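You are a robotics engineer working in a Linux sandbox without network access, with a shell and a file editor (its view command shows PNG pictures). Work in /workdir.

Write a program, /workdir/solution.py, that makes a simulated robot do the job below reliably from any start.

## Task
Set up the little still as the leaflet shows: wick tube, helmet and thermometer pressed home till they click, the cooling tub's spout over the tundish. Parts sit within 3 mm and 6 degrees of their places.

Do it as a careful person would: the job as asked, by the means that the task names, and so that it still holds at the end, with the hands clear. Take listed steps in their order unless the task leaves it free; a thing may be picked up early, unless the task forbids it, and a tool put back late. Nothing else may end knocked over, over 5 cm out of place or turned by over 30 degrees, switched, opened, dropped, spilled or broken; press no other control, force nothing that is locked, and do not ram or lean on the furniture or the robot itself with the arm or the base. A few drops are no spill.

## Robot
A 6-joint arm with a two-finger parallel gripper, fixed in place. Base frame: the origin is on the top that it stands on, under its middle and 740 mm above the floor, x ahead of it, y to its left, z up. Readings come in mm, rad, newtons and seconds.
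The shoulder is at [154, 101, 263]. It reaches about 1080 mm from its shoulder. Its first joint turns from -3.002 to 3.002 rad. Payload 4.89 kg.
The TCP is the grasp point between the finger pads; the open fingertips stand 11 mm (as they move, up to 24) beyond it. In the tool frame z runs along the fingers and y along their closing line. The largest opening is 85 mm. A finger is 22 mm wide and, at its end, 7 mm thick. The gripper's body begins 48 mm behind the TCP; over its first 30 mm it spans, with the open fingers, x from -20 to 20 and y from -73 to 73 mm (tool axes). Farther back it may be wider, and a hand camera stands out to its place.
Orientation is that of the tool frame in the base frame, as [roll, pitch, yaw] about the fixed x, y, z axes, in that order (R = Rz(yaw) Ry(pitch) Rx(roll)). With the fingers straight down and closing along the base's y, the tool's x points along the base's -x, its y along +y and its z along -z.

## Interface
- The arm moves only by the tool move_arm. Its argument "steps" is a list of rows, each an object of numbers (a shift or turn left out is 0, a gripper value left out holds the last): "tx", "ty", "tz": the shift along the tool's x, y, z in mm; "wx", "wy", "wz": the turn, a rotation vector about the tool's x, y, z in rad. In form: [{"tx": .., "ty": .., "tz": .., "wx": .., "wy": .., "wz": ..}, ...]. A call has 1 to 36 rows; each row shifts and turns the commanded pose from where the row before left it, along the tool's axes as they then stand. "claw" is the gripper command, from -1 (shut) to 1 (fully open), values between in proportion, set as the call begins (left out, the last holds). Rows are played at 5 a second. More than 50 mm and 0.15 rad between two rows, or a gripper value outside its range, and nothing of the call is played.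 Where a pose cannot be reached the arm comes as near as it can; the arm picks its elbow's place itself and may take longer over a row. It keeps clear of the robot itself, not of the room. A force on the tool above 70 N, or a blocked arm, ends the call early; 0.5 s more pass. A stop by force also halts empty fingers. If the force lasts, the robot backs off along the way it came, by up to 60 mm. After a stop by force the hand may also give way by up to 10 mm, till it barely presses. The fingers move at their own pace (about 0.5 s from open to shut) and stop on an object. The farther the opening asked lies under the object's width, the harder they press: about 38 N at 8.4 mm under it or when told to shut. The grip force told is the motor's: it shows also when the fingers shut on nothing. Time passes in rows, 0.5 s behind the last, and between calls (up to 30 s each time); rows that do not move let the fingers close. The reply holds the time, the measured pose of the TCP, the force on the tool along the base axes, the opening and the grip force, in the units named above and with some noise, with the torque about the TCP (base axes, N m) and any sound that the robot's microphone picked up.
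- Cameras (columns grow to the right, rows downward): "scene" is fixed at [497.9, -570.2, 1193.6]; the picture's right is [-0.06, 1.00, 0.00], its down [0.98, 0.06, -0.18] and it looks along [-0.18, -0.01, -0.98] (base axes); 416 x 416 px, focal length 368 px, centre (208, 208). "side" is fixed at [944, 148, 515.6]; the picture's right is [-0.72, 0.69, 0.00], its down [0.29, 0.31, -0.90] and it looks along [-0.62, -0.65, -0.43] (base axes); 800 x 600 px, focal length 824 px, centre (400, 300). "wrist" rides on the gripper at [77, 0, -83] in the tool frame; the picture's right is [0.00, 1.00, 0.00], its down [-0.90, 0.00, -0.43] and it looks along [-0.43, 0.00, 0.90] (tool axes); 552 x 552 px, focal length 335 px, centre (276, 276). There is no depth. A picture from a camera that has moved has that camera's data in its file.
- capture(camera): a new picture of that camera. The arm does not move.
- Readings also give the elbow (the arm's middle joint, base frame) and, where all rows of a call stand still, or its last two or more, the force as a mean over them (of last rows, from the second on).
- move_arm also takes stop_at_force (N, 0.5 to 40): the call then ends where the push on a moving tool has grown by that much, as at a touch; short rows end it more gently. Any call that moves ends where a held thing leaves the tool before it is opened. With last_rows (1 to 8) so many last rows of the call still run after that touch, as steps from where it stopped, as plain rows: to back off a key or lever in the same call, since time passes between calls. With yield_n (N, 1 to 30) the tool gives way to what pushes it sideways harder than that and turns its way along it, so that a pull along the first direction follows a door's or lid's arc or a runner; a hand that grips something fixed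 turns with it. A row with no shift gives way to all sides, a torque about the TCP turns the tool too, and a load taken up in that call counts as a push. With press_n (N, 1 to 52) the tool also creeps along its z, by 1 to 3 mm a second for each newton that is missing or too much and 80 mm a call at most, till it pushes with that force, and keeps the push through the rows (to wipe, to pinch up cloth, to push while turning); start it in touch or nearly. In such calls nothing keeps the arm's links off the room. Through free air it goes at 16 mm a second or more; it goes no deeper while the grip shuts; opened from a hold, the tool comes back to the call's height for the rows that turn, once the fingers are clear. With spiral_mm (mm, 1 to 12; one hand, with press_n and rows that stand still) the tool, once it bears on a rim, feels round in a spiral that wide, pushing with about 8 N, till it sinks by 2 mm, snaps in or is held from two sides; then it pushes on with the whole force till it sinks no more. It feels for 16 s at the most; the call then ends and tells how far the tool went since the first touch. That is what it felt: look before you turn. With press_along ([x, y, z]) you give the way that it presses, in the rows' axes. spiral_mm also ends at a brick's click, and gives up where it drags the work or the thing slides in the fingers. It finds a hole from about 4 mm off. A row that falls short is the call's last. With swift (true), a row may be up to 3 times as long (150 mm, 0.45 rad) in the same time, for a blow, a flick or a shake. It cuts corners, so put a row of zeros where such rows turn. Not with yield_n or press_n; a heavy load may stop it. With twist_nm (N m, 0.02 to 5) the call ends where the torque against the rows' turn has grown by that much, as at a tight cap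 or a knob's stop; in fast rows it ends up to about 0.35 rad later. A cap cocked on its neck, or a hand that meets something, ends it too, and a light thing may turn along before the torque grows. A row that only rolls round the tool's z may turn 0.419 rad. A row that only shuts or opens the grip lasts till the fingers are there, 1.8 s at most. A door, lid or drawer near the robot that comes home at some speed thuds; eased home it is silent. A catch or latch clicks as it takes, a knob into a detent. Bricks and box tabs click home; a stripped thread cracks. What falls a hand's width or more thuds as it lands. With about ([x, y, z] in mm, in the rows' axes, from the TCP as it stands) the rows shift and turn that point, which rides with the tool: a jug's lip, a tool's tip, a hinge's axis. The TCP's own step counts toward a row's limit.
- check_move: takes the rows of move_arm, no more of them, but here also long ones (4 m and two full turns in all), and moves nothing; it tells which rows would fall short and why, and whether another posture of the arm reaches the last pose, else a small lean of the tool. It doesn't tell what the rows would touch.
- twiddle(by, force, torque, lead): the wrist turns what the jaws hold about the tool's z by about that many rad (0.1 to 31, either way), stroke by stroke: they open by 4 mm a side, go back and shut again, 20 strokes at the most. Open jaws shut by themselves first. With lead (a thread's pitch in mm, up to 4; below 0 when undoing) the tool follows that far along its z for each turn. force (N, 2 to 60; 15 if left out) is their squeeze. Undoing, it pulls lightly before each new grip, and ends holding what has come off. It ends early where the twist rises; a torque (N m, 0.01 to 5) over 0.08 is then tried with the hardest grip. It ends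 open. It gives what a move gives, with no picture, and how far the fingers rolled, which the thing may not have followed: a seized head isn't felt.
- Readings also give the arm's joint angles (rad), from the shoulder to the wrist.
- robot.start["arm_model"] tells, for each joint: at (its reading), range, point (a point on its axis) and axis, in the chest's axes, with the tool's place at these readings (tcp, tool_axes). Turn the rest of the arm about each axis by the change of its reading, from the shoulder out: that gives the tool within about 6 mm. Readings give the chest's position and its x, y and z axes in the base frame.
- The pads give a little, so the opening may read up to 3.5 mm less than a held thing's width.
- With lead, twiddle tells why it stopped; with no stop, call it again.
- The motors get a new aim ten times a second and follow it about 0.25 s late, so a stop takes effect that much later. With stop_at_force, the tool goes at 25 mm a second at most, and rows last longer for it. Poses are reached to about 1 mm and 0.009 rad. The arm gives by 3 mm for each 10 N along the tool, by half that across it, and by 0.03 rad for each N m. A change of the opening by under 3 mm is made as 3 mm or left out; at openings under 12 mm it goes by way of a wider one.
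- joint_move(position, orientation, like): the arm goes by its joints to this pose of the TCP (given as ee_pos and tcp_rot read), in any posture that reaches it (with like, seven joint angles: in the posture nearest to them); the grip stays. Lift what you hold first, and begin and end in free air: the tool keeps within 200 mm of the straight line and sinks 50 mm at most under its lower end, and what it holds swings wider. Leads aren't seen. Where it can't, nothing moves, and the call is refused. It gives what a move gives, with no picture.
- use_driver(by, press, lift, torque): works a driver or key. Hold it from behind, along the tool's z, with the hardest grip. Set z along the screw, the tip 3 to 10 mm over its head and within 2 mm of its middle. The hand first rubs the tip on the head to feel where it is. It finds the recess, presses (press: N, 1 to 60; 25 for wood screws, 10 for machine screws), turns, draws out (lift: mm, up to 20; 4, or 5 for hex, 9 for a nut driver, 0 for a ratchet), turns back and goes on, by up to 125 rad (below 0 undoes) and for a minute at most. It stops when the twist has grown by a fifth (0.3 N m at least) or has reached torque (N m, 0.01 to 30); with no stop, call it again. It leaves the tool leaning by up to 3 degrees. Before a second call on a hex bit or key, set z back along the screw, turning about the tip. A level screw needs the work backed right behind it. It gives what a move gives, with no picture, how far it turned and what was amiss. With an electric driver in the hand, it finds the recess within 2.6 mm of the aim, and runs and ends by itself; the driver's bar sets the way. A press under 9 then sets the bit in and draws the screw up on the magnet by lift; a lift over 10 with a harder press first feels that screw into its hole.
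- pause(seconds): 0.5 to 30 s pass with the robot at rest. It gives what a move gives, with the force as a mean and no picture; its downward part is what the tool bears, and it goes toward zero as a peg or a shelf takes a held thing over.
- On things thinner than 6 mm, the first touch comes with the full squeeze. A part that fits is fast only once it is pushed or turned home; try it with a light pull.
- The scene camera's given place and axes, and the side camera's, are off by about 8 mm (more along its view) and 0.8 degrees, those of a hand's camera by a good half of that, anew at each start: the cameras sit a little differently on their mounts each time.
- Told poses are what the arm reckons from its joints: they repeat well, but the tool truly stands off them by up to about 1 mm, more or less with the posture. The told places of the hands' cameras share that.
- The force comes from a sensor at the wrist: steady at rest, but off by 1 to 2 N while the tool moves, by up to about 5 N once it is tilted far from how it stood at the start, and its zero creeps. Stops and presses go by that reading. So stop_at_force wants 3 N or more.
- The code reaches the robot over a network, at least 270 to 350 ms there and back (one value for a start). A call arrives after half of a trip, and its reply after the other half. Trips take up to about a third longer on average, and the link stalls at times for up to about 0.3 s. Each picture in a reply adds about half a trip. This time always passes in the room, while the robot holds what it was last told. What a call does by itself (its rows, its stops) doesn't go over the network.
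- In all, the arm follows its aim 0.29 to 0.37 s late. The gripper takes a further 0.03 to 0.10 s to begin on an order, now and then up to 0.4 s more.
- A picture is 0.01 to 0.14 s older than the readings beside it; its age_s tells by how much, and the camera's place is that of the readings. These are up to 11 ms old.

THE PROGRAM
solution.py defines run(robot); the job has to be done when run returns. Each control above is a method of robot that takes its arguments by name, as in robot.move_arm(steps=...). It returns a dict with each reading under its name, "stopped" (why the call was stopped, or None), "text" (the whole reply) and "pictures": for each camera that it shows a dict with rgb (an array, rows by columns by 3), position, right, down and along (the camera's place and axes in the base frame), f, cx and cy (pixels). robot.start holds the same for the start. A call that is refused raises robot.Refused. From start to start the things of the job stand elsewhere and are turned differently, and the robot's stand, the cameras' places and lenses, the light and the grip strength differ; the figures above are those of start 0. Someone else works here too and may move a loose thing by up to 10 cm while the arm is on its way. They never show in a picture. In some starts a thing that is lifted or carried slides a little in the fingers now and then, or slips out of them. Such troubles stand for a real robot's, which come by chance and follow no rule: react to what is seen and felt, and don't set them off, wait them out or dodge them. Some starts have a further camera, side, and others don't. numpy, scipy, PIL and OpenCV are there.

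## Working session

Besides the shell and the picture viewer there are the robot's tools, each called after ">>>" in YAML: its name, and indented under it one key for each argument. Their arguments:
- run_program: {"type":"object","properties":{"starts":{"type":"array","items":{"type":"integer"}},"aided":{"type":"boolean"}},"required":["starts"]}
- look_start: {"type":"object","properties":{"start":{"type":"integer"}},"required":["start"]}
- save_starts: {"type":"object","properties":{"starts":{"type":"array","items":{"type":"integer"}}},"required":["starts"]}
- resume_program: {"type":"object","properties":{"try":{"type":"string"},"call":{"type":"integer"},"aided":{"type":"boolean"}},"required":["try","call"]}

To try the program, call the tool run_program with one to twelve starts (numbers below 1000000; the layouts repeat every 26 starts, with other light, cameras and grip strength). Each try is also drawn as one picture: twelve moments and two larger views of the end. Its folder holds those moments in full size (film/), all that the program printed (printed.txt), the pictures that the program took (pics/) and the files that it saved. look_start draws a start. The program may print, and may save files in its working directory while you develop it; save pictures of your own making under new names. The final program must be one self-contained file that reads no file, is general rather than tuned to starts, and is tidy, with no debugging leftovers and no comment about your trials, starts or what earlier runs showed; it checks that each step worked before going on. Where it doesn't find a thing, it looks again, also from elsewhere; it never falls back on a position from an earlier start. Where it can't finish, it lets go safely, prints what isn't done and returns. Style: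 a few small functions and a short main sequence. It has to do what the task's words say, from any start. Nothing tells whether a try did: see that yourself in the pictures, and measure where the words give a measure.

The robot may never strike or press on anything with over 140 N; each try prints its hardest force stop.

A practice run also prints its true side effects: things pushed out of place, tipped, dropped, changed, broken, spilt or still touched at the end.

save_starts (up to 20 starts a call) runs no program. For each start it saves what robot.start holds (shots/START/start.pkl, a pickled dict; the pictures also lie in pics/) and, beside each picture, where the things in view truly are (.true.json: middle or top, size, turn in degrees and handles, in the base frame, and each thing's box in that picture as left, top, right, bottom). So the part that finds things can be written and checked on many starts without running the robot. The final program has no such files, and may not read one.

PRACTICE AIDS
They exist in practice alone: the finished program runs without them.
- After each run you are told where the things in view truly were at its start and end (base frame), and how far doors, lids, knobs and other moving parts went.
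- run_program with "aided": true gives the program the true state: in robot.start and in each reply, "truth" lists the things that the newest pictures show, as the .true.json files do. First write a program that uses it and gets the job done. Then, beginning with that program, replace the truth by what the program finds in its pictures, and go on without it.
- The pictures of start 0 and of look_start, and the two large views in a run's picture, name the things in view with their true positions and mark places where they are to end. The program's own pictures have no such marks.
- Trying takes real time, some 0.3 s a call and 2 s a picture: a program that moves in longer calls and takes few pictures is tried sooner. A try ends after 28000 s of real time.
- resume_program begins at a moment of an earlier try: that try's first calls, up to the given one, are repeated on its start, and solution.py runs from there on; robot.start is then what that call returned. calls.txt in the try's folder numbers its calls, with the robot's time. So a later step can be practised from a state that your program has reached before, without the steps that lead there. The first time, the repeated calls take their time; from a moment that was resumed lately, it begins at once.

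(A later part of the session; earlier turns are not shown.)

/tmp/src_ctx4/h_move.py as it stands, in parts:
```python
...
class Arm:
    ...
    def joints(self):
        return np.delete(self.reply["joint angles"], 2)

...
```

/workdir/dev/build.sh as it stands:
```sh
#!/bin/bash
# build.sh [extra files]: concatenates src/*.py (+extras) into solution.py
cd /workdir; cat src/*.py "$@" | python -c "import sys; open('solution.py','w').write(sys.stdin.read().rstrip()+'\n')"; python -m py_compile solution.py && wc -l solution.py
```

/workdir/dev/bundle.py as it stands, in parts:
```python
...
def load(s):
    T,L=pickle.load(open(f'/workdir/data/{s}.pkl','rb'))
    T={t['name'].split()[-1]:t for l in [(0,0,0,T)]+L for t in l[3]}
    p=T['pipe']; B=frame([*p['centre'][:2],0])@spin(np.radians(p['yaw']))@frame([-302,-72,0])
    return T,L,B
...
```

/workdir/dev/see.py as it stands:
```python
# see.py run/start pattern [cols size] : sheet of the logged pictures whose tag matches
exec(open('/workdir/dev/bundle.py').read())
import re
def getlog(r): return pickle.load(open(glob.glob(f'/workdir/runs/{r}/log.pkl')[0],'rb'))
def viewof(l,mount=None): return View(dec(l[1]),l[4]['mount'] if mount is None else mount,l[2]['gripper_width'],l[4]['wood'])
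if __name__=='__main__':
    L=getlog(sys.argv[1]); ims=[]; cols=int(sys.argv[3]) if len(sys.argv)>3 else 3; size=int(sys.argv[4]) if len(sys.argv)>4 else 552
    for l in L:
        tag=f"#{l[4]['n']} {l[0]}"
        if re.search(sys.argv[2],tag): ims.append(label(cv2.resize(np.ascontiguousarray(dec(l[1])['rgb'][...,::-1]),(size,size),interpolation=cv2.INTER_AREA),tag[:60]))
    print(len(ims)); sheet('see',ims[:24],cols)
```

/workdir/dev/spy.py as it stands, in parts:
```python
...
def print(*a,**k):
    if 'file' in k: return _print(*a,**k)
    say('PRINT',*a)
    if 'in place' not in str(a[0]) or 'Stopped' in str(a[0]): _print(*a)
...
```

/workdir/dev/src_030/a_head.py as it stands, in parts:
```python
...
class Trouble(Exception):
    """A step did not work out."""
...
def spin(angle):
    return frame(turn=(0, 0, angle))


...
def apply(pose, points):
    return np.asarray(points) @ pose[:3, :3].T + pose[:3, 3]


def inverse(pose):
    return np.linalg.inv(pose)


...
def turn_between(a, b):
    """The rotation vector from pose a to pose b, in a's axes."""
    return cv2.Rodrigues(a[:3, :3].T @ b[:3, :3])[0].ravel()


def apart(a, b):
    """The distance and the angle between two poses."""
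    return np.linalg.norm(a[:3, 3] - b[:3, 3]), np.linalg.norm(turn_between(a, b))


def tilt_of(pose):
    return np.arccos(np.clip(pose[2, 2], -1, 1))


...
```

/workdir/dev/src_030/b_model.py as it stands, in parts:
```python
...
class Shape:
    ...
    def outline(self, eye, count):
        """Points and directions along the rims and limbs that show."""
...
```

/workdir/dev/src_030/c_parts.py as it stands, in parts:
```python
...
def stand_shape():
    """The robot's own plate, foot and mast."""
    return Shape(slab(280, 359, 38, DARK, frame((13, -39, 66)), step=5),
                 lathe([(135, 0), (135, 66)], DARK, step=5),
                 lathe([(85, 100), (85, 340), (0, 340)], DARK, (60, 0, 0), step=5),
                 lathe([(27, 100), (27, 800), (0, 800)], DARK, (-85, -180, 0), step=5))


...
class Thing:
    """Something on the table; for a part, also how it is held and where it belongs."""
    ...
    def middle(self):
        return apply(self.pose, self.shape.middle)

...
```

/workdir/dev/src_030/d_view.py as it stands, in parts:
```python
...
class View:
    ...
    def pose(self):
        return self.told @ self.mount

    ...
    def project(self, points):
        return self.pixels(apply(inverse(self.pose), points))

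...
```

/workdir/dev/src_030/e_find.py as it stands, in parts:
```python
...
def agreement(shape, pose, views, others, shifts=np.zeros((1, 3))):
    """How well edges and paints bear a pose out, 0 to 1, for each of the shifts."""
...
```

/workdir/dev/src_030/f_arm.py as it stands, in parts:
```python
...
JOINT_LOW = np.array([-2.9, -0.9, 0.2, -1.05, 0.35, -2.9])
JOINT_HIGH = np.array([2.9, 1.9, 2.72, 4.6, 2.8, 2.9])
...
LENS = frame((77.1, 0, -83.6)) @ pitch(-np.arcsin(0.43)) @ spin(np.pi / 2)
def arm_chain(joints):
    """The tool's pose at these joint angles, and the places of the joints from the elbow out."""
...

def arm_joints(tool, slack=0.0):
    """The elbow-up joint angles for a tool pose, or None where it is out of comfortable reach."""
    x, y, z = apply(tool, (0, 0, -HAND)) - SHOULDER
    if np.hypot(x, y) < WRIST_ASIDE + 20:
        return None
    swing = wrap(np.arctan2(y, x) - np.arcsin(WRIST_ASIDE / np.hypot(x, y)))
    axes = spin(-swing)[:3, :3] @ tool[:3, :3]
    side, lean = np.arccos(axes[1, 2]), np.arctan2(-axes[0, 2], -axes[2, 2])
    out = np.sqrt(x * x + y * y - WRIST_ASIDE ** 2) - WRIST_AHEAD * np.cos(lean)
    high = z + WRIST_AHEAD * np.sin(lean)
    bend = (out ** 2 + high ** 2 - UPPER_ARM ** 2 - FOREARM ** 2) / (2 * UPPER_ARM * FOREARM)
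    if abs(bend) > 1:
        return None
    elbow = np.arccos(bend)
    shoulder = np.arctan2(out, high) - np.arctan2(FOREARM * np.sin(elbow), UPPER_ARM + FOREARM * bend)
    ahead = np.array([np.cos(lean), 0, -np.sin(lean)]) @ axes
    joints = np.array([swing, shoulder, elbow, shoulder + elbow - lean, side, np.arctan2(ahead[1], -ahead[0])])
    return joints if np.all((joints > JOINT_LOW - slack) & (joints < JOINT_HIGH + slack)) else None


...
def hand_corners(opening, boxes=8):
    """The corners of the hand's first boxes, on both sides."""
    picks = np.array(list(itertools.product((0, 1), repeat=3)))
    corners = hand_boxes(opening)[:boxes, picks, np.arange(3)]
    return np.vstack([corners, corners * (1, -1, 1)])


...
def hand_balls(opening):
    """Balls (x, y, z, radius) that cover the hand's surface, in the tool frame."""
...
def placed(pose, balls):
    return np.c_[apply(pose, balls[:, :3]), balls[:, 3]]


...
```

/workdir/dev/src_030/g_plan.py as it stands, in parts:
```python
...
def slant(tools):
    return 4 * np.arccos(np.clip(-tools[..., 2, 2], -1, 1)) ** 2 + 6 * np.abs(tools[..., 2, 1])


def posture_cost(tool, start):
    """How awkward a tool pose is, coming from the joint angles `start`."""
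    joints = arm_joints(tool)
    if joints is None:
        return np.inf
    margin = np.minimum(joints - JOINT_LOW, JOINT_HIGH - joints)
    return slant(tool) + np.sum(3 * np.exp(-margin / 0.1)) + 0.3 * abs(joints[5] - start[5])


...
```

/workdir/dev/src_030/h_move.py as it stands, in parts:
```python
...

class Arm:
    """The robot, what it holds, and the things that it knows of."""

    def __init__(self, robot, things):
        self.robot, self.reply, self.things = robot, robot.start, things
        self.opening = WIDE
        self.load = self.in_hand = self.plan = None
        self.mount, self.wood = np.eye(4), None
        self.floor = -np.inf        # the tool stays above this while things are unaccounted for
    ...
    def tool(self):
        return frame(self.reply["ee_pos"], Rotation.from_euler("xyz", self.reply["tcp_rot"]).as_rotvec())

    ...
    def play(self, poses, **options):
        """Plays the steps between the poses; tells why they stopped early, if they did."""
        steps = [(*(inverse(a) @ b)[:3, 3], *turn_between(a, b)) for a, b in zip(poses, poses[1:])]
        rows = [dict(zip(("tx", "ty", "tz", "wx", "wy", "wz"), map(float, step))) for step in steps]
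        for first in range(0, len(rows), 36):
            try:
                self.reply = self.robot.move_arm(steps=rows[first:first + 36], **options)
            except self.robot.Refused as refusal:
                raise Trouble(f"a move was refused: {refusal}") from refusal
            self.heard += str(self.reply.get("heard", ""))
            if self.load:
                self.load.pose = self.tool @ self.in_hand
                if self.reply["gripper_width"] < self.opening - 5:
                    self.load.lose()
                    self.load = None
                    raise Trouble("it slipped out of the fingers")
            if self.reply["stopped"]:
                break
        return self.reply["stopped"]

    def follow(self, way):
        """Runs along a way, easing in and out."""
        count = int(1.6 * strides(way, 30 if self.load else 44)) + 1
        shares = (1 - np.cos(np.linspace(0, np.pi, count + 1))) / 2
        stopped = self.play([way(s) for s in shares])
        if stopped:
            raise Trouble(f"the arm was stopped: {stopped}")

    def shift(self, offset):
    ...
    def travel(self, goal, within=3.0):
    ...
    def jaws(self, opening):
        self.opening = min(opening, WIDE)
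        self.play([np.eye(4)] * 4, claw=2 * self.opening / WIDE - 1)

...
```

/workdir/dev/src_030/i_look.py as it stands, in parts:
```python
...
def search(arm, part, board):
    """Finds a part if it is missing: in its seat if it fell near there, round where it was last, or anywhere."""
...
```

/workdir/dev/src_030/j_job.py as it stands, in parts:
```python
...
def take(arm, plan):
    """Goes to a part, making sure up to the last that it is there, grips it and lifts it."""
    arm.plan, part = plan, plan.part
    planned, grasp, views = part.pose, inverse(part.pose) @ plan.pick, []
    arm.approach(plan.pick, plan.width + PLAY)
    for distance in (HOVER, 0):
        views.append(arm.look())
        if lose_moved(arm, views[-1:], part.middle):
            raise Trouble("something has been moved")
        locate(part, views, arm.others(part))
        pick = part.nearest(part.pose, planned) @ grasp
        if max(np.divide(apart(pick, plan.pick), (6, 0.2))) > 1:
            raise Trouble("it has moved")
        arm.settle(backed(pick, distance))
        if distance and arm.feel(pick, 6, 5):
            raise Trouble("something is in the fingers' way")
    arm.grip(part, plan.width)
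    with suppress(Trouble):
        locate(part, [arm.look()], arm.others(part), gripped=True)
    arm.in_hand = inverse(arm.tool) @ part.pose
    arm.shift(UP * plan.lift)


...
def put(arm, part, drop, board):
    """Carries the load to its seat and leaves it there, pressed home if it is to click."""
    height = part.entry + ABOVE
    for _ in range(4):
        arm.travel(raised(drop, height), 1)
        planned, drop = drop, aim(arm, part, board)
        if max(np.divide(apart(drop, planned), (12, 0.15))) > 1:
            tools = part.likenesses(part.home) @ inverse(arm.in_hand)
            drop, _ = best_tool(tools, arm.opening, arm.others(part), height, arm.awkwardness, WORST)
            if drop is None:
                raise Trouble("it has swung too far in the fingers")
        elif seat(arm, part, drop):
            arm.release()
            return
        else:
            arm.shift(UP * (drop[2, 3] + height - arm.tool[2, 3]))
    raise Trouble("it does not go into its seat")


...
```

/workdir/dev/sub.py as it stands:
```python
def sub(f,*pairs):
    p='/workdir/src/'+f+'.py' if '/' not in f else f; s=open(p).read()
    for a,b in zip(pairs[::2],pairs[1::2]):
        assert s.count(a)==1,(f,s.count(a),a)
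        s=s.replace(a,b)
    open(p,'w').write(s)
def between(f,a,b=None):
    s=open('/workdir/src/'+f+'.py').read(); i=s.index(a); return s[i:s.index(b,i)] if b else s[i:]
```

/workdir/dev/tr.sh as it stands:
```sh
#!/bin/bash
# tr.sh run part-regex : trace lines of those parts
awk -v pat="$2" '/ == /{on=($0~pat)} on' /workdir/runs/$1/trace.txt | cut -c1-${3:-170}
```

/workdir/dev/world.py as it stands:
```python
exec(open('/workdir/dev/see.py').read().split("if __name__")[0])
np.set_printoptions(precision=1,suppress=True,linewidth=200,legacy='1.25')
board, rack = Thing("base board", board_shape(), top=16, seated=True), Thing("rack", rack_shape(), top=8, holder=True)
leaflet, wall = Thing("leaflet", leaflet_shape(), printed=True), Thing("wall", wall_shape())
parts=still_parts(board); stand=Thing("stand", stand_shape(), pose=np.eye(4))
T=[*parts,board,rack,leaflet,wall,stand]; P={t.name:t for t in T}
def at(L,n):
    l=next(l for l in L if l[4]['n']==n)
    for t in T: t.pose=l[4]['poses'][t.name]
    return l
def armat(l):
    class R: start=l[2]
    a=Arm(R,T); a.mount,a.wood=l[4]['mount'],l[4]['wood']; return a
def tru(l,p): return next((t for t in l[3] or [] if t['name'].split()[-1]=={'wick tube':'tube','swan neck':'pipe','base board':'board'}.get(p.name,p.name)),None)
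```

```bash
cd /workdir && sed -e "s/'truth': \[.*//" runs/032_start153/printed.txt | cut -c1-900
```

```text
{'stopped': None, 'text': "would fall short: row 16, 17, 18, 19, 20 (row 16: the arm would meet the robot's body; short by 15.0 mm and 0.332 rad; another posture of the arm reaches the last pose)", 'would fall short': "row 16, 17, 18, 19, 20 (row 16: the arm would meet the robot's body; short by 15.0 mm and 0.332 rad; another posture of the arm reaches the last pose)", 
top [59.85  1.37] [  7.22  48.42 -34.42] [-1.005, 0.923, 0.0, 0.915, 0.178, 2.382, -1.705] | [] ['stopped', 'text', 'time', 'ee_pos', 'tcp_rot', 'wrist_force', 'torque', 'gripper_width', 'grip_force', 'joint angles', 'elbow', "joints allow a turn about the tool's z of", 'chest position', 'chest axes', 'truth', 'pictures']
goal [69.68  1.37] [ 7.22 48.42 49.58] [-1.005, 0.923, 0.0, 0.915, 0.178, 2.382, -1.705] | ["out of reach, approached as far as the arm can: row 1 (row 1: the arm would meet the robot's body; short by 12.0 mm and 0.0 rad)"] ['stopped', 'text', 'time', 'ee_pos', 'tcp_rot', 'wrist_force', 'torque', 'gripper_width', 'grip_force', 'joint angles', 'elbow', 'out of reach, approached as far as the arm can', "joints allow a turn about the tool's z of", 'chest position', 'chest axes', 'truth', 'pictures']
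{'stopped': None, 'text': "would fall short: row 1 (row 1: the arm would meet the robot's body; short by 70.0 mm and 1.361 rad; another posture of the arm reaches the last pose)", 'would fall short': "row 1 (row 1: the arm would meet the robot's body; short by 70.0 mm and 1.361 rad; another posture of the arm reaches the last pose)", 
settle [69.68  1.37] [ 7.22 48.42 49.58] [-1.005, 0.923, 0.0, 0.915, 0.178, 2.382, -1.705] | ["out of reach, approached as far as the arm can: row 3 (row 3: the arm would meet the robot's body; short by 3.0 mm and 0.052 rad)"] ['stopped', 'text', 'time', 'ee_pos', 'tcp_rot', 'wrist_force', 'torque', 'gripper_width', 'grip_force', 'joint angles', 'elbow', 'out of reach, approached as far as the arm can', "joints allow a turn about the tool's z of", 'chest position', 'chest axes', 'truth', 'pictures']
settle [69.68  1.37] [ 7.22 48.42 49.58] [-1.005, 0.923, 0.0, 0.915, 0.178, 2.382, -1.705] | ["out of reach, approached as far as the arm can: row 3 (row 3: the arm would meet the robot's body; short by 3.0 mm and 0.052 rad)"] ['stopped', 'text', 'time', 'ee_pos', 'tcp_rot', 'wrist_force', 'torque', 'gripper_width', 'grip_force', 'joint angles', 'elbow', 'out of reach, approached as far as the arm can', "joints allow a turn about the tool's z of", 'chest position', 'chest axes', 'truth', 'pictures']
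back [1.11 0.  ] [-0.45  0.76  0.69] [-0.951, 0.48, 0.0, 1.518, 1.826, 1.778, 2.208] | [] ['stopped', 'text', 'time', 'ee_pos', 'tcp_rot', 'wrist_force', 'torque', 'gripper_width', 'grip_force', 'joint angles', 'elbow', "joints allow a turn about the tool's z of", 'chest position', 'chest axes', 'truth', 'pictures']
```

```bash
cd /workdir && export OMP_NUM_THREADS=1 OPENBLAS_NUM_THREADS=1 && cat > /tmp/q2.py <<'EOF'
exec(open('/workdir/dev/world.py').read())
def seg(p,a,b):
    t=np.clip((p-a)@(b-a)/((b-a)@(b-a)),0,1); return np.linalg.norm(p-(a+t[...,None]*(b-a)),axis=-1)
for j in ([-1.005,.923,.915,.178,2.382,-1.705],[-1.02,1.12,0.82,-0.11,2.54,-2.74],[-0.99,0.81,1.06,0.58,2.23,-0.76]):
    tool,(housing,elbow,w1,w2,w3,fl)=arm_chain(j)
    B=placed(tool,hand_balls(28)); cam=(tool@LENS)[:3,3]
    for nm,a,b in (('fore',elbow,w1),('w1',w1,w2),('w2',w2,w3)):
        d=seg(B[:,:3],a,b); k=d.argmin(); print(nm,'cam',round(float(seg(cam,a,b))),'hand',d[k].round(),hand_balls(28)[k])
    print(apply(inverse(tool),[elbow,w1,w2,w3]))
EOF
python /tmp/q2.py
```

```text
fore cam 125 hand 59.0 [  38.   55. -123.    6.]
w1 cam 129 hand 59.0 [  38.   55. -150.    6.]
w2 cam 176 hand 92.0 [   0.    0. -150.    6.]
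[[-213.2  142.2  115.8]
 [  73.3  110.8 -149.9]
 [ -13.4   99.1 -242. ]
 [   0.    -0.  -242. ]]
fore cam 164 hand 38.0 [ -38.   55. -105.    6.]
w1 cam 184 hand 49.0 [ -38.   55. -150.    6.]
w2 cam 176 hand 92.0 [   0.    0. -150.    6.]
[[-149.9 -207.2   83.2]
 [ -63.9  105.2 -137.3]
 [ -92.    39.1 -242. ]
 [   0.     0.  -242. ]]
fore cam 89 hand 46.0 [ 102.   22. -115.    6.]
w1 cam 103 hand 63.0 [ 102.    -7.3 -115.     6. ]
w2 cam 167 hand 92.0 [   0.    0. -150.    6.]
[[ 159.   289.7   95. ]
 [ 141.6   -3.9 -164.2]
 [  72.5   68.9 -242. ]
 [  -0.     0.  -242. ]]
```

```bash
cd /workdir && cat > /tmp/x2.py <<'EOF'


def run(robot):
    import pickle,re
    arm = Arm(robot, [Thing("stand", stand_shape(), pose=np.eye(4))]); arm.jaws(85)
    P=lambda w,s,r: arm_chain([-0.6,0.3,1.2,w,s,r])[0]
    arm.travel(P(1.5,1.57,0))
    def rows(poses):
        steps = [(*(inverse(a) @ b)[:3, 3], *turn_between(a, b)) for a, b in zip(poses, poses[1:])]
        return [dict(zip(("tx", "ty", "tz", "wx", "wy", "wz"), map(float, step))) for step in steps]
    def go(j):
        now=np.delete(arm.reply['joint angles'],2); j=np.r_[-0.6,0.3,1.2,j]
        arm.follow(lambda s: arm_chain(now+s*(j-now))[0])
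        return apart(arm.tool,arm_chain(j)[0])[0]<8
    out=[]
    for i,w in enumerate(np.r_[np.arange(1.5,4.3,0.4),np.arange(1.1,-1.0,-0.4)]):
        if abs(w-1.1)<.01: go((1.5,1.57,np.delete(arm.reply['joint angles'],2)[5]))
        for r in np.linspace(-2.8,2.8,11)*(-1)**i:
            ok=go((w,1.57,r)); rec=[w,r,ok]
            for sign in (1,-1):
                S=1.57+sign*0.04*np.arange(0,36)
                t=robot.check_move(steps=rows([P(w,s,r) for s in S]))['text']
                m=re.search(r'\(row (\d+): ([^;]*)',t)
                rec+=[S[int(m.group(1))] if m else None, m.group(2) if m else '']
            out.append(rec)
    pickle.dump(out,open('self.pkl','wb'))
EOF
dev/build.sh /tmp/x2.py
```

```text
2172 solution.py
```

>>> run_program:
  starts: [153]
  aided: true

```text
start 153: the program ran to its end; ended at 517 s after 432 calls; force stops 0; side effects: none; picture: runs/033_start153/film.png
truly, at the start (base frame, mm): spirit burner middle [441.0, -755.0, 16.0], turned 95.0 degrees; iron trivet middle [274.0, -920.0, 35.0], turned 42.0 degrees; copper boiler middle [229.0, -692.0, 36.0], turned 46.0 degrees; mash sieve middle [496.0, -451.0, 16.0], turned 126.0 degrees; sample flask middle [499.0, -352.0, 22.0], turned 63.0 degrees; enamel tundish middle [285.0, -96.0, 24.0], turned -123.0 degrees; cooling tub middle [430.0, -211.0, 34.0], turned -53.0 degrees; copper worm middle [137.0, -344.0, 42.0], turned 8.0 degrees; swan neck pipe middle [230.0, -151.0, 53.0], turned 90.0 degrees; brass wick tube middle [194.0, -317.0, 10.0], turned -110.0 degrees; copper helmet middle [515.0, -556.0, 35.0], turned -154.0 degrees; still thermometer middle [182.0, -397.0, 12.0], turned -98.0 degrees
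truly, at the end (base frame, mm): spirit burner middle [441.0, -755.0, 16.0], turned 95.0 degrees; iron trivet middle [274.0, -920.0, 35.0], turned 42.0 degrees; copper boiler middle [229.0, -692.0, 36.0], turned 46.0 degrees; mash sieve middle [496.0, -451.0, 16.0], turned 126.0 degrees; sample flask middle [499.0, -352.0, 22.0], turned 63.0 degrees; enamel tundish middle [285.0, -96.0, 24.0], turned -123.0 degrees; cooling tub middle [430.0, -211.0, 34.0], turned -53.0 degrees; copper worm middle [137.0, -344.0, 42.0], turned 8.0 degrees; swan neck pipe middle [230.0, -151.0, 53.0], turned 90.0 degrees; brass wick tube middle [194.0, -317.0, 10.0], turned -110.0 degrees; copper helmet middle [515.0, -556.0, 35.0], turned -154.0 degrees; still thermometer middle [182.0, -397.0, 12.0], turned -98.0 degrees
```

```bash
cd /workdir && cat > /tmp/q3.py <<'EOF'
import pickle,numpy as np
D=pickle.load(open('/workdir/runs/033_start153/self.pkl','rb'))
print({d[4] for d in D}|{d[6] for d in D})
W=sorted({round(d[0],2) for d in D}); R=sorted({round(d[1],2) for d in D})
for k in (3,5):
    print('      '+''.join(f'{r:6.1f}' for r in R))
    for w in W:
        row={round(d[1],2):d for d in D if round(d[0],2)==w}
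        print(f'{w:5.1f} '+''.join(('     -' if row[r][k] is None else f'{row[r][k]:6.2f}') if row[r][2] else '     X' for r in R))
EOF
python /tmp/q3.py
```

```text
{'', "the arm would meet the robot's body"}
        -2.8  -2.2  -1.7  -1.1  -0.6   0.0   0.6   1.1   1.7   2.2   2.8
 -0.9   1.93  2.13  2.09  1.89  1.81  1.85  2.01  2.17  2.01  1.85  1.81
 -0.5   1.69  1.85  1.93  1.81  1.69  1.65  1.73  1.93  1.89  1.77  1.65
 -0.1   2.29  1.81  1.93  2.05  2.21     -  1.81  1.85  1.97  2.09     -
  0.3      -  2.41  2.41  2.65     -     -  2.81  2.41  2.49  2.81     -
  0.7      -  2.65  2.69  2.93     -     -  2.73  2.65  2.73     -     -
  1.1      -  2.65  2.69  2.93     -     -  2.69  2.65  2.77     -     -
  1.5      -  2.61  2.69  2.89     -     -  2.65  2.61  2.77     -     -
  1.9      -  2.57  2.65  2.89     -     -  2.61  2.57  2.73     -     -
  2.3      -  2.57  2.61  2.85     -     -  2.61  2.57  2.69  2.97     -
  2.7      -  2.57  2.61  2.85     -     -  2.65  2.57  2.69  2.97     -
  3.1      -  2.61  2.65  2.89     -     -  2.89  2.61  2.69     -     -
  3.5   2.89  2.65  2.65  2.89     -     -  2.77  2.65  2.73     -     -
  3.9   2.73  2.69  2.69  2.93     -  2.81  2.69  2.69  2.77     -     -
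        -2.8  -2.2  -1.7  -1.1  -0.6   0.0   0.6   1.1   1.7   2.2   2.8
 -0.9      -     -     -     -     -     -     -     -     -     -     -
 -0.5      -     -     -     -     -     -     -     -     -     -     -
 -0.1      -     -     -     -     -     -     -     -     -     -     -
  0.3      -     -     -     -     -     -     -     -     -     -     -
  0.7      -     -     -     -     -     -     -     -     -     -     -
  1.1      -     -     -     -     -     -     -     -     -     -     -
  1.5      -     -     -     -     -     -     -     -     -     -     -
  1.9      -     -     -     -     -     -     -     -     -     -     -
  2.3      -     -     -     -     -     -     -     -     -     -     -
  2.7      -     -     -     -     -     -     -     -     -     -     -
  3.1      -     -     -     -     -     -     -     -     -     -     -
  3.5      -     -     -     -     -     -     -     -     -     -     -
  3.9      -     -     -     -     -     -     -     -     -     -     -
```

```bash
cd /workdir && export OMP_NUM_THREADS=1 OPENBLAS_NUM_THREADS=1 && cat > /tmp/q4.py <<'EOF'
exec(open('/workdir/dev/world.py').read())
D=pickle.load(open('/workdir/runs/033_start153/self.pkl','rb'))
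W=sorted({round(d[0],2) for d in D}); R=sorted({round(d[1],2) for d in D})
def seg(p,a,b):
    t=np.clip((p-a)@(b-a)/((b-a)@(b-a)),0,1); return np.linalg.norm(p-(a+t[...,None]*(b-a)),axis=-1)
def table(f):
    print('      '+''.join(f'{r:6.1f}' for r in R))
    for w in W:
        row={round(d[1],2):d for d in D if round(d[0],2)==w}
        print(f'{w:5.1f} '+''.join(f"{f(row[r][0],row[r][3] or 2.8,row[r][1]):5.0f}"+(' ' if row[r][3] else '+') for r in R))
C=hand_corners(85,7).reshape(-1,3)
def f(w,s,r):
    tool,(housing,elbow,w1,w2,w3,fl)=arm_chain([-.6,.3,1.2,w,s,r])
    return seg(apply(tool,C),elbow,w1).min()
table(f)
C2=np.array([(0,y,z) for y in (-50,50) for z in (-140,-90,-40,0)])
def g(w,s,r):
    tool,(housing,elbow,w1,w2,w3,fl)=arm_chain([-.6,.3,1.2,w,s,r])
    return seg(apply(tool,C2),elbow,w1).min()
table(g)
EOF
python /tmp/q4.py
```

```text
        -2.8  -2.2  -1.7  -1.1  -0.6   0.0   0.6   1.1   1.7   2.2   2.8
 -0.9    28    25    18    32    29    24    30    20    19    27    31 
 -0.5    28    21    36    38    32    37    30    16    36    39    33 
 -0.1    37    39    30    35    42    52+   36    31    36    38    39+
  0.3    54+   49    49    47    63+   69+   50    49    45    50    72+
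  0.7    54+   52    49    49    77+   69+   52    55    50    64+   76+
  1.1    54+   53    51    50    77+   69+   53    55    50    64+   76+
  1.5    54+   58    51    51    77+   69+   55    57    50    64+   76+
  1.9    54+   62    55    51    77+   69+   57    60    52    64+   76+
  2.3    54+   62    56    52    77+   69+   57    60    52    54    76+
  2.7    54+   62    56    52    77+   69+   55    60    52    54    76+
  3.1    53+   58    55    51    77+   67+   50    57    52    64+   76+
  3.5    47    53    54    51    76+   55+   50    55    51    64+   69+
  3.9    43    49    44    47    52+   37    51    44    44    64+   44+
        -2.8  -2.2  -1.7  -1.1  -0.6   0.0   0.6   1.1   1.7   2.2   2.8
 -0.9    48    50    56    61    58    51    47    56    59    59    57 
 -0.5    60    55    52    51    56    62    60    53    51    50    62 
 -0.1    75    55    46    47    54    90+   58    51    47    51    73+
  0.3    85+   78    78    79    97+  102+   76    77    77    82   108+
  0.7    85+   68    72    77   113+  102+   75    68    77    97+  118+
  1.1    85+   68    72    77   114+  102+   76    68    74    97+  118+
  1.5    85+   70    72    79   114+  102+   76    70    74    97+  118+
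  1.9    85+   72    75    79   114+  102+   77    72    77    97+  118+
  2.3    85+   72    78    83   114+  102+   77    72    80    84   118+
  2.7    85+   72    78    83   114+  102+   76    72    80    84   118+
  3.1    85+   70    75    79   114+  101+   76    70    80    97+  118+
  3.5    73    68    75    79   114+   90+   70    68    77    97+  107+
  3.9    61    60    72    76    89+   65    60    63    74    97+   79+
```

```bash
cd /workdir && export OMP_NUM_THREADS=1 OPENBLAS_NUM_THREADS=1 && cat > /tmp/e3.py <<'EOF'
exec(open('/workdir/dev/sub.py').read())
sub('f_arm',
'''def arm_joints(tool, slack=0.0):''',
'''def leeway(joints):
    """How far the joints are from their limits, and from folding the hand onto the forearm."""
    unfolded = np.interp(joints[3], (-0.1, 0.3, 0.7), (1.55, 2.3, 2.48)) - joints[4]
    return np.append(np.minimum(joints - JOINT_LOW, JOINT_HIGH - joints), unfolded)


def arm_joints(tool, slack=0.0):''',
"return joints if np.all((joints > JOINT_LOW - slack) & (joints < JOINT_HIGH + slack)) else None",
"return joints if leeway(joints).min() > -slack else None")
sub('g_plan',
'''    margin = np.minimum(joints - JOINT_LOW, JOINT_HIGH - joints)
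    return slant(tool) + np.sum(3 * np.exp(-margin / 0.1))''','''    return slant(tool) + np.sum(3 * np.exp(-leeway(joints) / 0.1))''')
sub('h_move',
'''        shares = (1 - np.cos(np.linspace(0, np.pi, count + 1))) / 2
        stopped = self.play([way(s) for s in shares])
        if stopped:
            raise Trouble(f"the arm was stopped: {stopped}")
''','''        poses = [way(s) for s in (1 - np.cos(np.linspace(0, np.pi, count + 1))) / 2]
        for leg in (poses[first:first + ROWS + 1] for first in range(0, count, ROWS)):
            if stopped := self.play(leg):
                raise Trouble(f"the arm was stopped: {stopped}")
            if differ(self.tool, leg[-1], 15, 0.1):
                raise Trouble("the arm has fallen short")
''',
"range(0, len(rows), 36)","range(0, len(rows), ROWS)","rows[first:first + 36]","rows[first:first + ROWS]",
'''class Arm:''','''ROWS = 36       # in one call


class Arm:''')
sub('a_head','''def tilt_of(pose):''','''def differ(a, b, distance, angle):
    """Whether two poses lie more than a distance or an angle apart."""
    return max(np.divide(apart(a, b), (distance, angle))) > 1


def tilt_of(pose):''')
sub('j_job',"max(np.divide(apart(pick, plan.pick), (6, 0.2))) > 1","differ(pick, plan.pick, 6, 0.2)",
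"max(np.divide(apart(drop, planned), (12, 0.15))) > 1","differ(drop, planned, 12, 0.15)")
EOF
python /tmp/e3.py; python dev/table.py '031*'; dev/tr.sh 031_start152 'tub|worm' 200 | grep -v "wick"| tail -n +12 | head -90
```

```text
              burner        tube      trivet      boiler       sieve      helmet     thermom        pipe        worm         tub       flask     tundish
031_143   0.4 -0.0    0.4 -0.0   -0.6  1.0   -0.6 -0.0    0.4 -0.0   -0.6 -0.0    0.4 -0.0    0.1 -0.0    0.4 -1.0   -0.6 -1.2    0.4 -0.0    0.4 -0.0  
031_144   0.4 -0.0    0.4 -0.0    0.4 -0.0    0.4 -0.0    0.4 -0.0    0.4 -0.0    0.4 -0.0t1  0.1 -0.0   -0.6  1.0    0.4 -0.2   -0.6 -0.0   -0.6 -0.0t1
031_146   1.4 -0.0    1.4 -0.0    0.4 -0.0    1.4  1.0    1.4 -0.0    1.4  1.0    0.4 -0.0    1.1  1.0    1.4  1.0    0.4  0.8   -0.6  1.0   -0.6  1.0t1
031_148   0.4 -0.0    0.4 -0.0    0.4 -1.0    1.4 -1.0    0.4 -1.0    1.4 -1.0    1.4 -1.0t1  1.1 -1.0    0.4 -1.0    0.4 -1.2    0.4  1.0    0.4  1.0  
031_149   0.4  0.0    0.4  0.0    0.4  1.0    1.4  1.0    0.4  0.0    1.4  1.0    1.4  1.0t1  1.1  0.0    2.4  0.0    1.4 -0.2    1.4  0.0    1.4  0.0  
031_151   1.4 -1.0    1.4 -1.0    0.4 -1.0    1.4 -1.0    1.4 -0.0   92.4-868.0!! -7.6-162.0  300.1 60.0  233.4-103.0  350.4-117.2  135.4-36.0   92.4-97.0  
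031_152   0.4 -0.0    0.4 -0.0    0.4 -0.0   -0.6 -0.0    0.4 -0.0   -0.6 -0.0    0.4 -0.0t1  0.1 -0.0   -0.6  0.0t1 -1.6 -0.2    0.4 -1.0    0.4 -1.0t1
031_153   0.4 -1.0    0.4 -1.0    0.4 -0.0    1.4 -0.0    2.4 -0.0    1.4 -0.0    2.4 -0.0t1  2.1 -0.0    2.4 -0.0    1.4 -0.2   -0.6  1.0   -0.6  1.0  
031_155   0.4 -0.0    0.4 -0.0    0.4 -1.0    0.4 -1.0    0.4 -0.0    0.4 -1.0   -0.6 -0.0t3  0.1 -0.0   -0.6 -0.0   -0.6 -1.2   -0.6 -1.0   -0.6 -1.0  
median    0.4 -0.0    0.4 -0.0    0.4 -0.0    1.4 -0.0    0.4 -0.0    1.4 -0.0    0.4 -0.0    1.1 -0.0    0.4 -0.0    0.4 -0.2    0.4 -0.0    0.4 -0.0  
#343   plan_move cost 1.6 w 58 lift 14 lean 0/0 at [ 451.9 -185.3   63.1]
#349   locate 0.62 moved [-0.1  0.1  0. ] err [ 0.5 -0.2  0. ] tilt 0.0/0 yaw 0.2
#355   locate 0.60 moved [0.1 0.2 0. ] err [ 0.5 -0.1  0. ] tilt 0.0/0 yaw 0.1
#361   locate 0.54 moved [0.2 0.1 0. ] err [0.7 0.  0. ] tilt 0.0/0 yaw 0.1
#362   take width 57.5 F [-0.3  0.3 -1.2]
#369   check_hold 0.48 d [-0.1  0.3  4.4] [-0.2 -0.1 -0. ] err [0.2 0.9 2.8] tilt 0.5/1 yaw 3.9
#369   sighted base board [-0.4 -0. ] + [-0.1  0. ]
#375    MOVE tub:lower<seat<put<move_home ['press_n'] wrist_force: [-2.1, 3.4, 10.7] | gripper_width: 56.8
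#375   lower True [-0.1  0.2  3. ] F [-1.9  3.4 11.6]
#375   press clicked False sank [0. 0. 0.] calls 0 F [-1.9  3.4 11.6]
#378   seat True [-0.1  0.2  2.9] F [-0.5  0.8  4.2]
#383   misfit tub 1.04 score 0.64 crown [-0.7 -0.5 -0.2] err [-0.1 -0.6 -0.3] tilt 0.4/0 yaw -0.1
#383 PRINT tub: it does not sit right
#384   let_go 
#395   find_nearby tub err [-0.1 -0.6 -0.3] tilt 0.4/0 yaw -0.1
#402   misfit tundish 0.23 score 0.73 crown [0.2 0.1 0.7] err [ 0.9 -0.8  0.2] tilt 0.4/1
#402   recheck 
#408   jogged 0.52 -> 0.52 tilt 0 -> 0 at [ 306.1 -422.7  125.7]
#408   study tub err [ 0.1 -0.7 -0.3] tilt 0.4/0 yaw -0.6
#408 == tub 906.5 try 1 err [ 0.1 -0.7 -0.3] tilt 0.4/0 yaw -0.6
#412   misfit tub 0.99 score 0.54 crown [-0.5 -0.4 -0.2] err [ 0.3 -0.6 -0.2] tilt 0.2/0 yaw 0.1
#412   sighted tub [0. 0.] + [0. 0.]
#412 PRINT tub: in place
#424   jogged 0.50 -> 0.50 tilt 90 -> 90 at [ 175.3 -415.9   20.4]
#424   study worm err [ 1.3 -0.9  0.4] tilt 89.8/90
#424 == worm 951.8 try 0 err [ 1.3 -0.9  0.4] tilt 89.8/90
#424   plan_move cost 16.4 w 20.4 lift 17 lean 6/90 at [ 139.3 -415.9   39.6] 10s
#428   locate 0.38 moved [-0.1  0.4  0. ] err [ 1.2 -0.7  0.4] tilt 89.8/90
#434   locate 0.39 moved [-0.3  0.1  0.5] err [ 0.9 -0.6  0.5] tilt 90.4/90
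#440   locate 0.26 moved [0. 0. 0.] err [-0.1  0.4 -0.5] tilt 90.4/90
#441   take width 20.0 F [ 0.1  0.3 -1. ]
#445   check_hold 0.26 d [ 25.6  -0.  -60.8] [  0.  -50.1   0. ] err [ 24.  -15.5  10.9] tilt 49.9/1
#445   sighted tub [0. 0.] + [0. 0.]
#445   put TROUBLE it has swung too far in the fingers
#445 PRINT worm: it has swung too far in the fingers
#450   set_down 
#450   let_go 
#454    TRUTH MOVED worm [290.0, -421.0, 220.0] [175.0, -423.0, 20.0] 90
#459   lose_moved LOST ['worm']
#459   jogged 0.25 -> 0.48 tilt 90 -> 90 at [ 175.1 -424.2   20.7]
#459   identify found [] missing ['worm']
#459   jogged 0.25 -> 0.48 tilt 90 -> 90 at [ 175.1 -424.2   20.7]
#459   identify found [] missing ['worm'] 8s
#459   jogged 0.25 -> 0.48 tilt 90 -> 90 at [ 175.1 -424.2   20.7]
#459   identify found [] missing ['worm'] 8s
#467   jogged 0.52 -> 0.60 tilt 90 -> 90 at [ 175.3 -424.4   20.9]
#467   identify found [('worm', 0.6)] missing []
#467   find_nearby worm err [ 0.3 -1.4  0.9] tilt 90.4/90 33s
#473   misfit tub 0.61 score 0.57 crown [-0.5 -0.5  0. ] err [0.4 0.  0.1] tilt 0.4/0 yaw 1.7
#481   misfit tundish 0.10 score 0.72 crown [0.1 0.2 0.2] err [ 0.7 -0.8 -0.2] tilt 0.4/1
#481   recheck 
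#491   jogged 0.57 -> 0.63 tilt 90 -> 90 at [ 175.3 -424.3   20.8]
#491   study worm err [ 0.3 -1.3  0.8] tilt 90.0/90
#491 == worm 1171.2 try 1 err [ 0.3 -1.3  0.8] tilt 90.0/90
#491   plan_move cost 21.0 w 20.4 lift 14 lean 2/90 at [ 139.4 -421.    39.9] 13s
#495   locate 0.42 moved [-0.   0.6  0. ] err [ 0.2 -0.8  0.8] tilt 90.0/90
#501   locate 0.39 moved [-0.3  0.1  0.4] err [-0.  -0.8  0.8] tilt 90.5/90
#507   locate 0.23 moved [0. 0. 0.] err [-0.   0.2  0.8] tilt 90.5/90
#508   take width 20.0 F [ 0.2  0.4 -1.3]
#513   check_hold 0.02 d [0. 0. 0.] [0. 0. 0.] err [ 0.2  0.5 -0.2] tilt 0.5/0
#513   sighted tub [0. 0.] + [0. 0.]
#518   lower True [ 0.2 -0.2  0.4] F [-0.1  0.1  1.8]
#520   press clicked False sank [-0.1  0.1 -0.2] calls 2 F [ 0.9  1.9 15.8]
#523   seat True [-0.2 -0.1  0.3] F [-0.3  2.3  4.7]
#529   misfit worm 0.41 score 0.30 crown [-0.3 -0.8  0.7] err [0.3 1.  0.7] tilt 1.6/0
#529   sighted worm [0. 0.] + [ 0.2 -0.1]
#529 PRINT worm: in place
```

```bash
cd /workdir && export OMP_NUM_THREADS=1 OPENBLAS_NUM_THREADS=1 && python dev/see.py 031_start152 '^#(369|445|513) ' 3 420
```

```text
3
```

View /workdir/view/see.png

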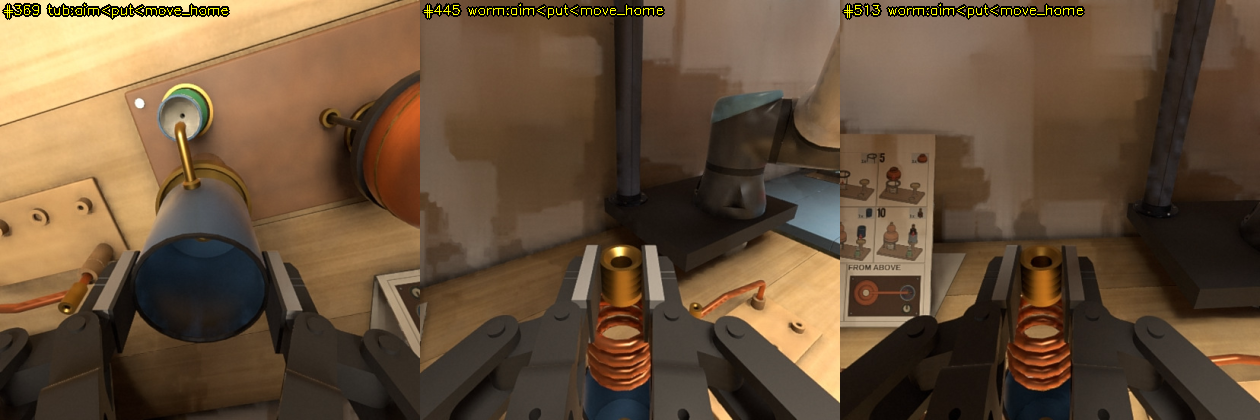

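```bash
cd /workdir && export OMP_NUM_THREADS=1 OPENBLAS_NUM_THREADS=1 && cat > /tmp/q5.py <<'EOF'
exec(open('/workdir/dev/world.py').read())
L=getlog('031_start152'); ims=[]
for n,nm in ((369,'tub'),(445,'worm'),(513,'worm')):
    l=at(L,n); v=viewof(l); p=P[nm]
    pts,_=v.outline(p.shape,p.pose,[],400)
    im=cv2.resize((v.rgb*(0.5+0.5*(v.free[...,None]>0))).astype(np.uint8),None,fx=2,fy=2,interpolation=cv2.INTER_CUBIC)
    for x,y in v.project(pts): cv2.circle(im,(int(2*x+1),int(2*y+1)),1,(0,255,0),-1)
    c=(2*v.project(p.middle[None])[0]).astype(int); x0,y0=np.clip(c-280,0,1104-560)
    ims.append(im[y0:y0+560,x0:x0+560])
    print(n,len(v.outline(p.shape,p.pose,[],120)[0]),agreement(p.shape,p.pose,[v],[]),[round(float(agreement(p.shape.lugs if nm=='tub' else p.shape,p.pose@spin(t),[v],[])[0]),2) for t in (np.linspace(-.14,.14,15) if nm=='tub' else np.linspace(-3.14,3.14,25))])
cv2.imwrite('/workdir/view/q.png',np.hstack(ims)[...,::-1])
EOF
python /tmp/q5.py
```

```text
369 53 [0.2] [0.07, 0.08, 0.27, 0.18, 0.18, 0.21, 0.22, 0.17, 0.07, -0.04, -0.07, -0.08, -0.05, -0.04, -0.03]
445 15 [0.1] [0.18, 0.21, 0.13, 0.13, 0.09, 0.15, 0.13, 0.2, 0.18, 0.18, 0.11, 0.22, 0.13, 0.2, 0.15, 0.09, 0.14, 0.2, 0.22, 0.15, 0.17, 0.1, 0.17, 0.22, 0.16]
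513 22 [0.] [0.06, 0.08, 0.03, 0.09, 0.03, 0.01, 0.03, 0.13, 0.1, 0.11, 0.11, 0.03, 0.02, 0.04, 0.05, 0.12, 0.05, 0.05, 0.06, 0.02, 0.0, 0.06, 0.06, 0.01, 0.08]
```

View /workdir/view/q.png

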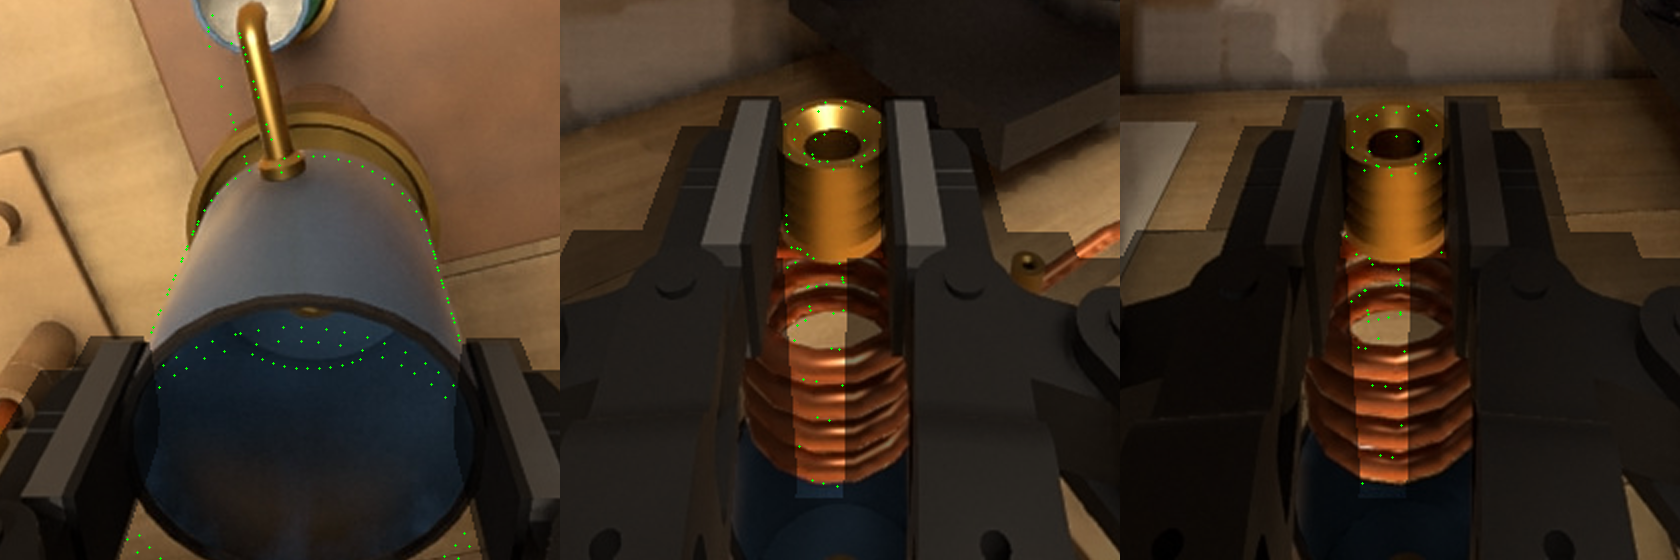

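```bash
cd /workdir && for d in runs/02[2-9]* runs/031*; do [ -f $d/trace.txt ] && awk -v d=${d##*/} '/ == /{p=$3} /check_hold/{print d,p,$0}' $d/trace.txt; done > /tmp/ch.txt; wc -l /tmp/ch.txt; python - <<'EOF'
import re,numpy as np
for l in open('/tmp/ch.txt'):
    m=re.search(r'check_hold (\S+) d \[(.*?)\] \[(.*?)\] err \[(.*?)\] tilt (\S+)/(\d+)(?: yaw (\S+))?',l)
    if not m: continue
    d,a,e=(np.array(x.split(),float) for x in m.group(2,3,4))
    if np.linalg.norm(a)>6 or abs(float(m.group(5))-float(m.group(6)))>3 or np.linalg.norm(e[:2])>3.5 or (m.group(7) and abs(float(m.group(7)))>2) or float(m.group(1))<0.2: print(l.strip()[:170])
EOF
```

```text
475 /tmp/ch.txt
022_start100 worm #437   check_hold -0.02 d [0. 0. 0.] [0. 0. 0.] err [ 0.9 -0.2 -0.4] tilt 0.7/0
022_start101 thermometer #515   check_hold -0.01 d [0. 0. 0.] [0. 0. 0.] err [ 0.5 -0.5 -0.1] tilt 0.1/0
022_start82 worm #508   check_hold 0.19 d [ 1.  -0.   0.6] [0.  0.4 0. ] err [0.4 0.5 1.5] tilt 0.5/0
022_start86 tundish #471   check_hold 0.03 d [0. 0. 0.] [0. 0. 0.] err [ 0.   0.5 -1.7] tilt 0.3/0
022_start93 trivet #143   check_hold 0.28 d [-0.2 -0.1  0. ] [ 0.  -0.1 -0.1] err [ 0.7  4.5 -1.6] tilt 0.6/1 yaw -4.1
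022_start93 helmet #259   check_hold 0.50 d [-0.2  0.3 -0.5] [-0.2  0.1  0.1] err [-0.1 -3.7 -0.8] tilt 0.4/0
022_start97 thermometer #473   check_hold 0.70 d [-1.6 -0.1 -0.3] [-0.  -5.5 -0. ] err [-0.6  1.1 -0.3] tilt 5.3/0
027_start112 tundish #367   check_hold 0.11 d [0. 0. 0.] [0. 0. 0.] err [-0.3  0.5 -0.4] tilt 0.3/1
027_start112 worm #462   check_hold 0.33 d [-0.1 -0.  -0. ] [0. 0. 0.] err [ 2.7  0.9 -0.3] tilt 0.5/4
027_start113 wick #176   check_hold 0.39 d [0.  0.1 0. ] [0. 0. 0.] err [0.3 0.5 0.2] tilt 0.8/179
027_start113 wick #275   check_hold 0.39 d [-0.1  0.  -0. ] [0. 0. 0.] err [-0.   0.4 -0.7] tilt 0.1/178
027_start113 wick #372   check_hold 0.45 d [0.  0.  0.1] [0. 0. 0.] err [-0.   0.7 -1.5] tilt 0.3/179
027_start113 wick #469   check_hold 0.39 d [ 0.1 -0.   0.1] [0. 0. 0.] err [-0.4  0.4 -0.6] tilt 0.5/180
027_start113 wick #566   check_hold 0.51 d [-0.1 -0.  -0. ] [0. 0. 0.] err [ 0.1 -0.2 -0.3] tilt 0.4/179
027_start113 wick #661   check_hold 0.41 d [-0.3 -0.  -0.1] [0. 0. 0.] err [-0.3  0.3 -0.7] tilt 0.5/179
027_start113 wick #757   check_hold 0.43 d [0.3 0.  0.3] [0. 0. 0.] err [ 0.3  0.4 -0.6] tilt 0.6/180
027_start113 wick #853   check_hold 0.41 d [ 0.3 -0.   0.2] [0. 0. 0.] err [ 0.3  0.6 -0.1] tilt 0.8/179
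027_start113 wick #948   check_hold 0.26 d [-0.3 -0.  -0.2] [-0.  -0.1  0. ] err [ 0.9 -0.7 -0.4] tilt 0.4/179
027_start113 wick #1041   check_hold 0.32 d [0.1 0.  0.1] [0. 0. 0.] err [ 2.1  0.5 -1. ] tilt 0.3/179
027_start121 worm #419   check_hold 0.18 d [-0.2 -0.1 -0.1] [ 0.  -0.1  0. ] err [ 0.8 -1.2 13.8] tilt 0.2/0
027_start121 worm #583   check_hold 0.18 d [-0.1  0.  -0. ] [0. 0. 0.] err [ 4.5 -1.3  0.5] tilt 0.6/7
027_start121 worm #593   check_hold 0.11 d [0. 0. 0.] [0. 0. 0.] err [ 6.  -1.5 -0. ] tilt 0.3/10
027_start121 worm #603   check_hold 0.07 d [0. 0. 0.] [0. 0. 0.] err [ 6.3 -2.1 -1.4] tilt 0.0/12
027_start121 worm #613   check_hold 0.08 d [0. 0. 0.] [0. 0. 0.] err [ 6.5 -1.5 -1. ] tilt 0.0/11
027_start121 worm #682   check_hold 0.28 d [ 0.2 -0.1  0.2] [ 0.1  0.1 -0. ] err [ 3.  -3.8  0.9] tilt 0.6/8
027_start121 worm #692   check_hold 0.30 d [-0. -0. -0.] [0. 0. 0.] err [ 2.9 -4.2  0.5] tilt 0.1/9
027_start121 worm #702   check_hold 0.24 d [-0.1  0.  -0.1] [0. 0. 0.] err [ 5.4 -6.  -1.3] tilt 0.3/15
027_start121 worm #712   check_hold 0.13 d [0. 0. 0.] [0. 0. 0.] err [ 5.4 -5.9  1.6] tilt 0.1/14
027_start124 tub #405   check_hold 0.37 d [ 0.  -0.  -0.1] [0. 0. 0.] err [0.1 0.7 2.5] tilt 0.4/1 yaw 4.8
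028_start108 tub #383   check_hold 0.51 d [0.4 0.  0.1] [0. 0. 0.] err [-0.7  0.9 -0.4] tilt 0.1/0 yaw 5.7
028_start108 worm #426   check_hold 0.02 d [0. 0. 0.] [0. 0. 0.] err [ 1.  -1.2 -0.5] tilt 0.3/1
029_start131 trivet #235   check_hold 0.34 d [ 0.3  0.1 -0. ] [0. 0. 0.] err [-0.7  0.7  0.2] tilt 0.2/0 yaw 4.9
031_start144 tub #397   check_hold 0.40 d [-0.4  0.3  6.1] [-0.2 -0.5  0. ] err [-0.5 -1.6  0.5] tilt 0.4/1 yaw -3.8
031_start151 trivet #213   check_hold 0.32 d [ 0.1  0.  -0.1] [0. 0. 0.] err [-0.   1.6 -1.9] tilt 0.7/1 yaw 2.9
031_start152 tub #369   check_hold 0.48 d [-0.1  0.3  4.4] [-0.2 -0.1 -0. ] err [0.2 0.9 2.8] tilt 0.5/1 yaw 3.9
031_start152 worm #445   check_hold 0.26 d [ 25.6  -0.  -60.8] [  0.  -50.1   0. ] err [ 24.  -15.5  10.9] tilt 49.9/1
031_start152 worm #513   check_hold 0.02 d [0. 0. 0.] [0. 0. 0.] err [ 0.2  0.5 -0.2] tilt 0.5/0
031_start153 tundish #497   check_hold 0.08 d [0. 0. 0.] [0. 0. 0.] err [ 1.1  0.8 -1.1] tilt 0.5/1
```

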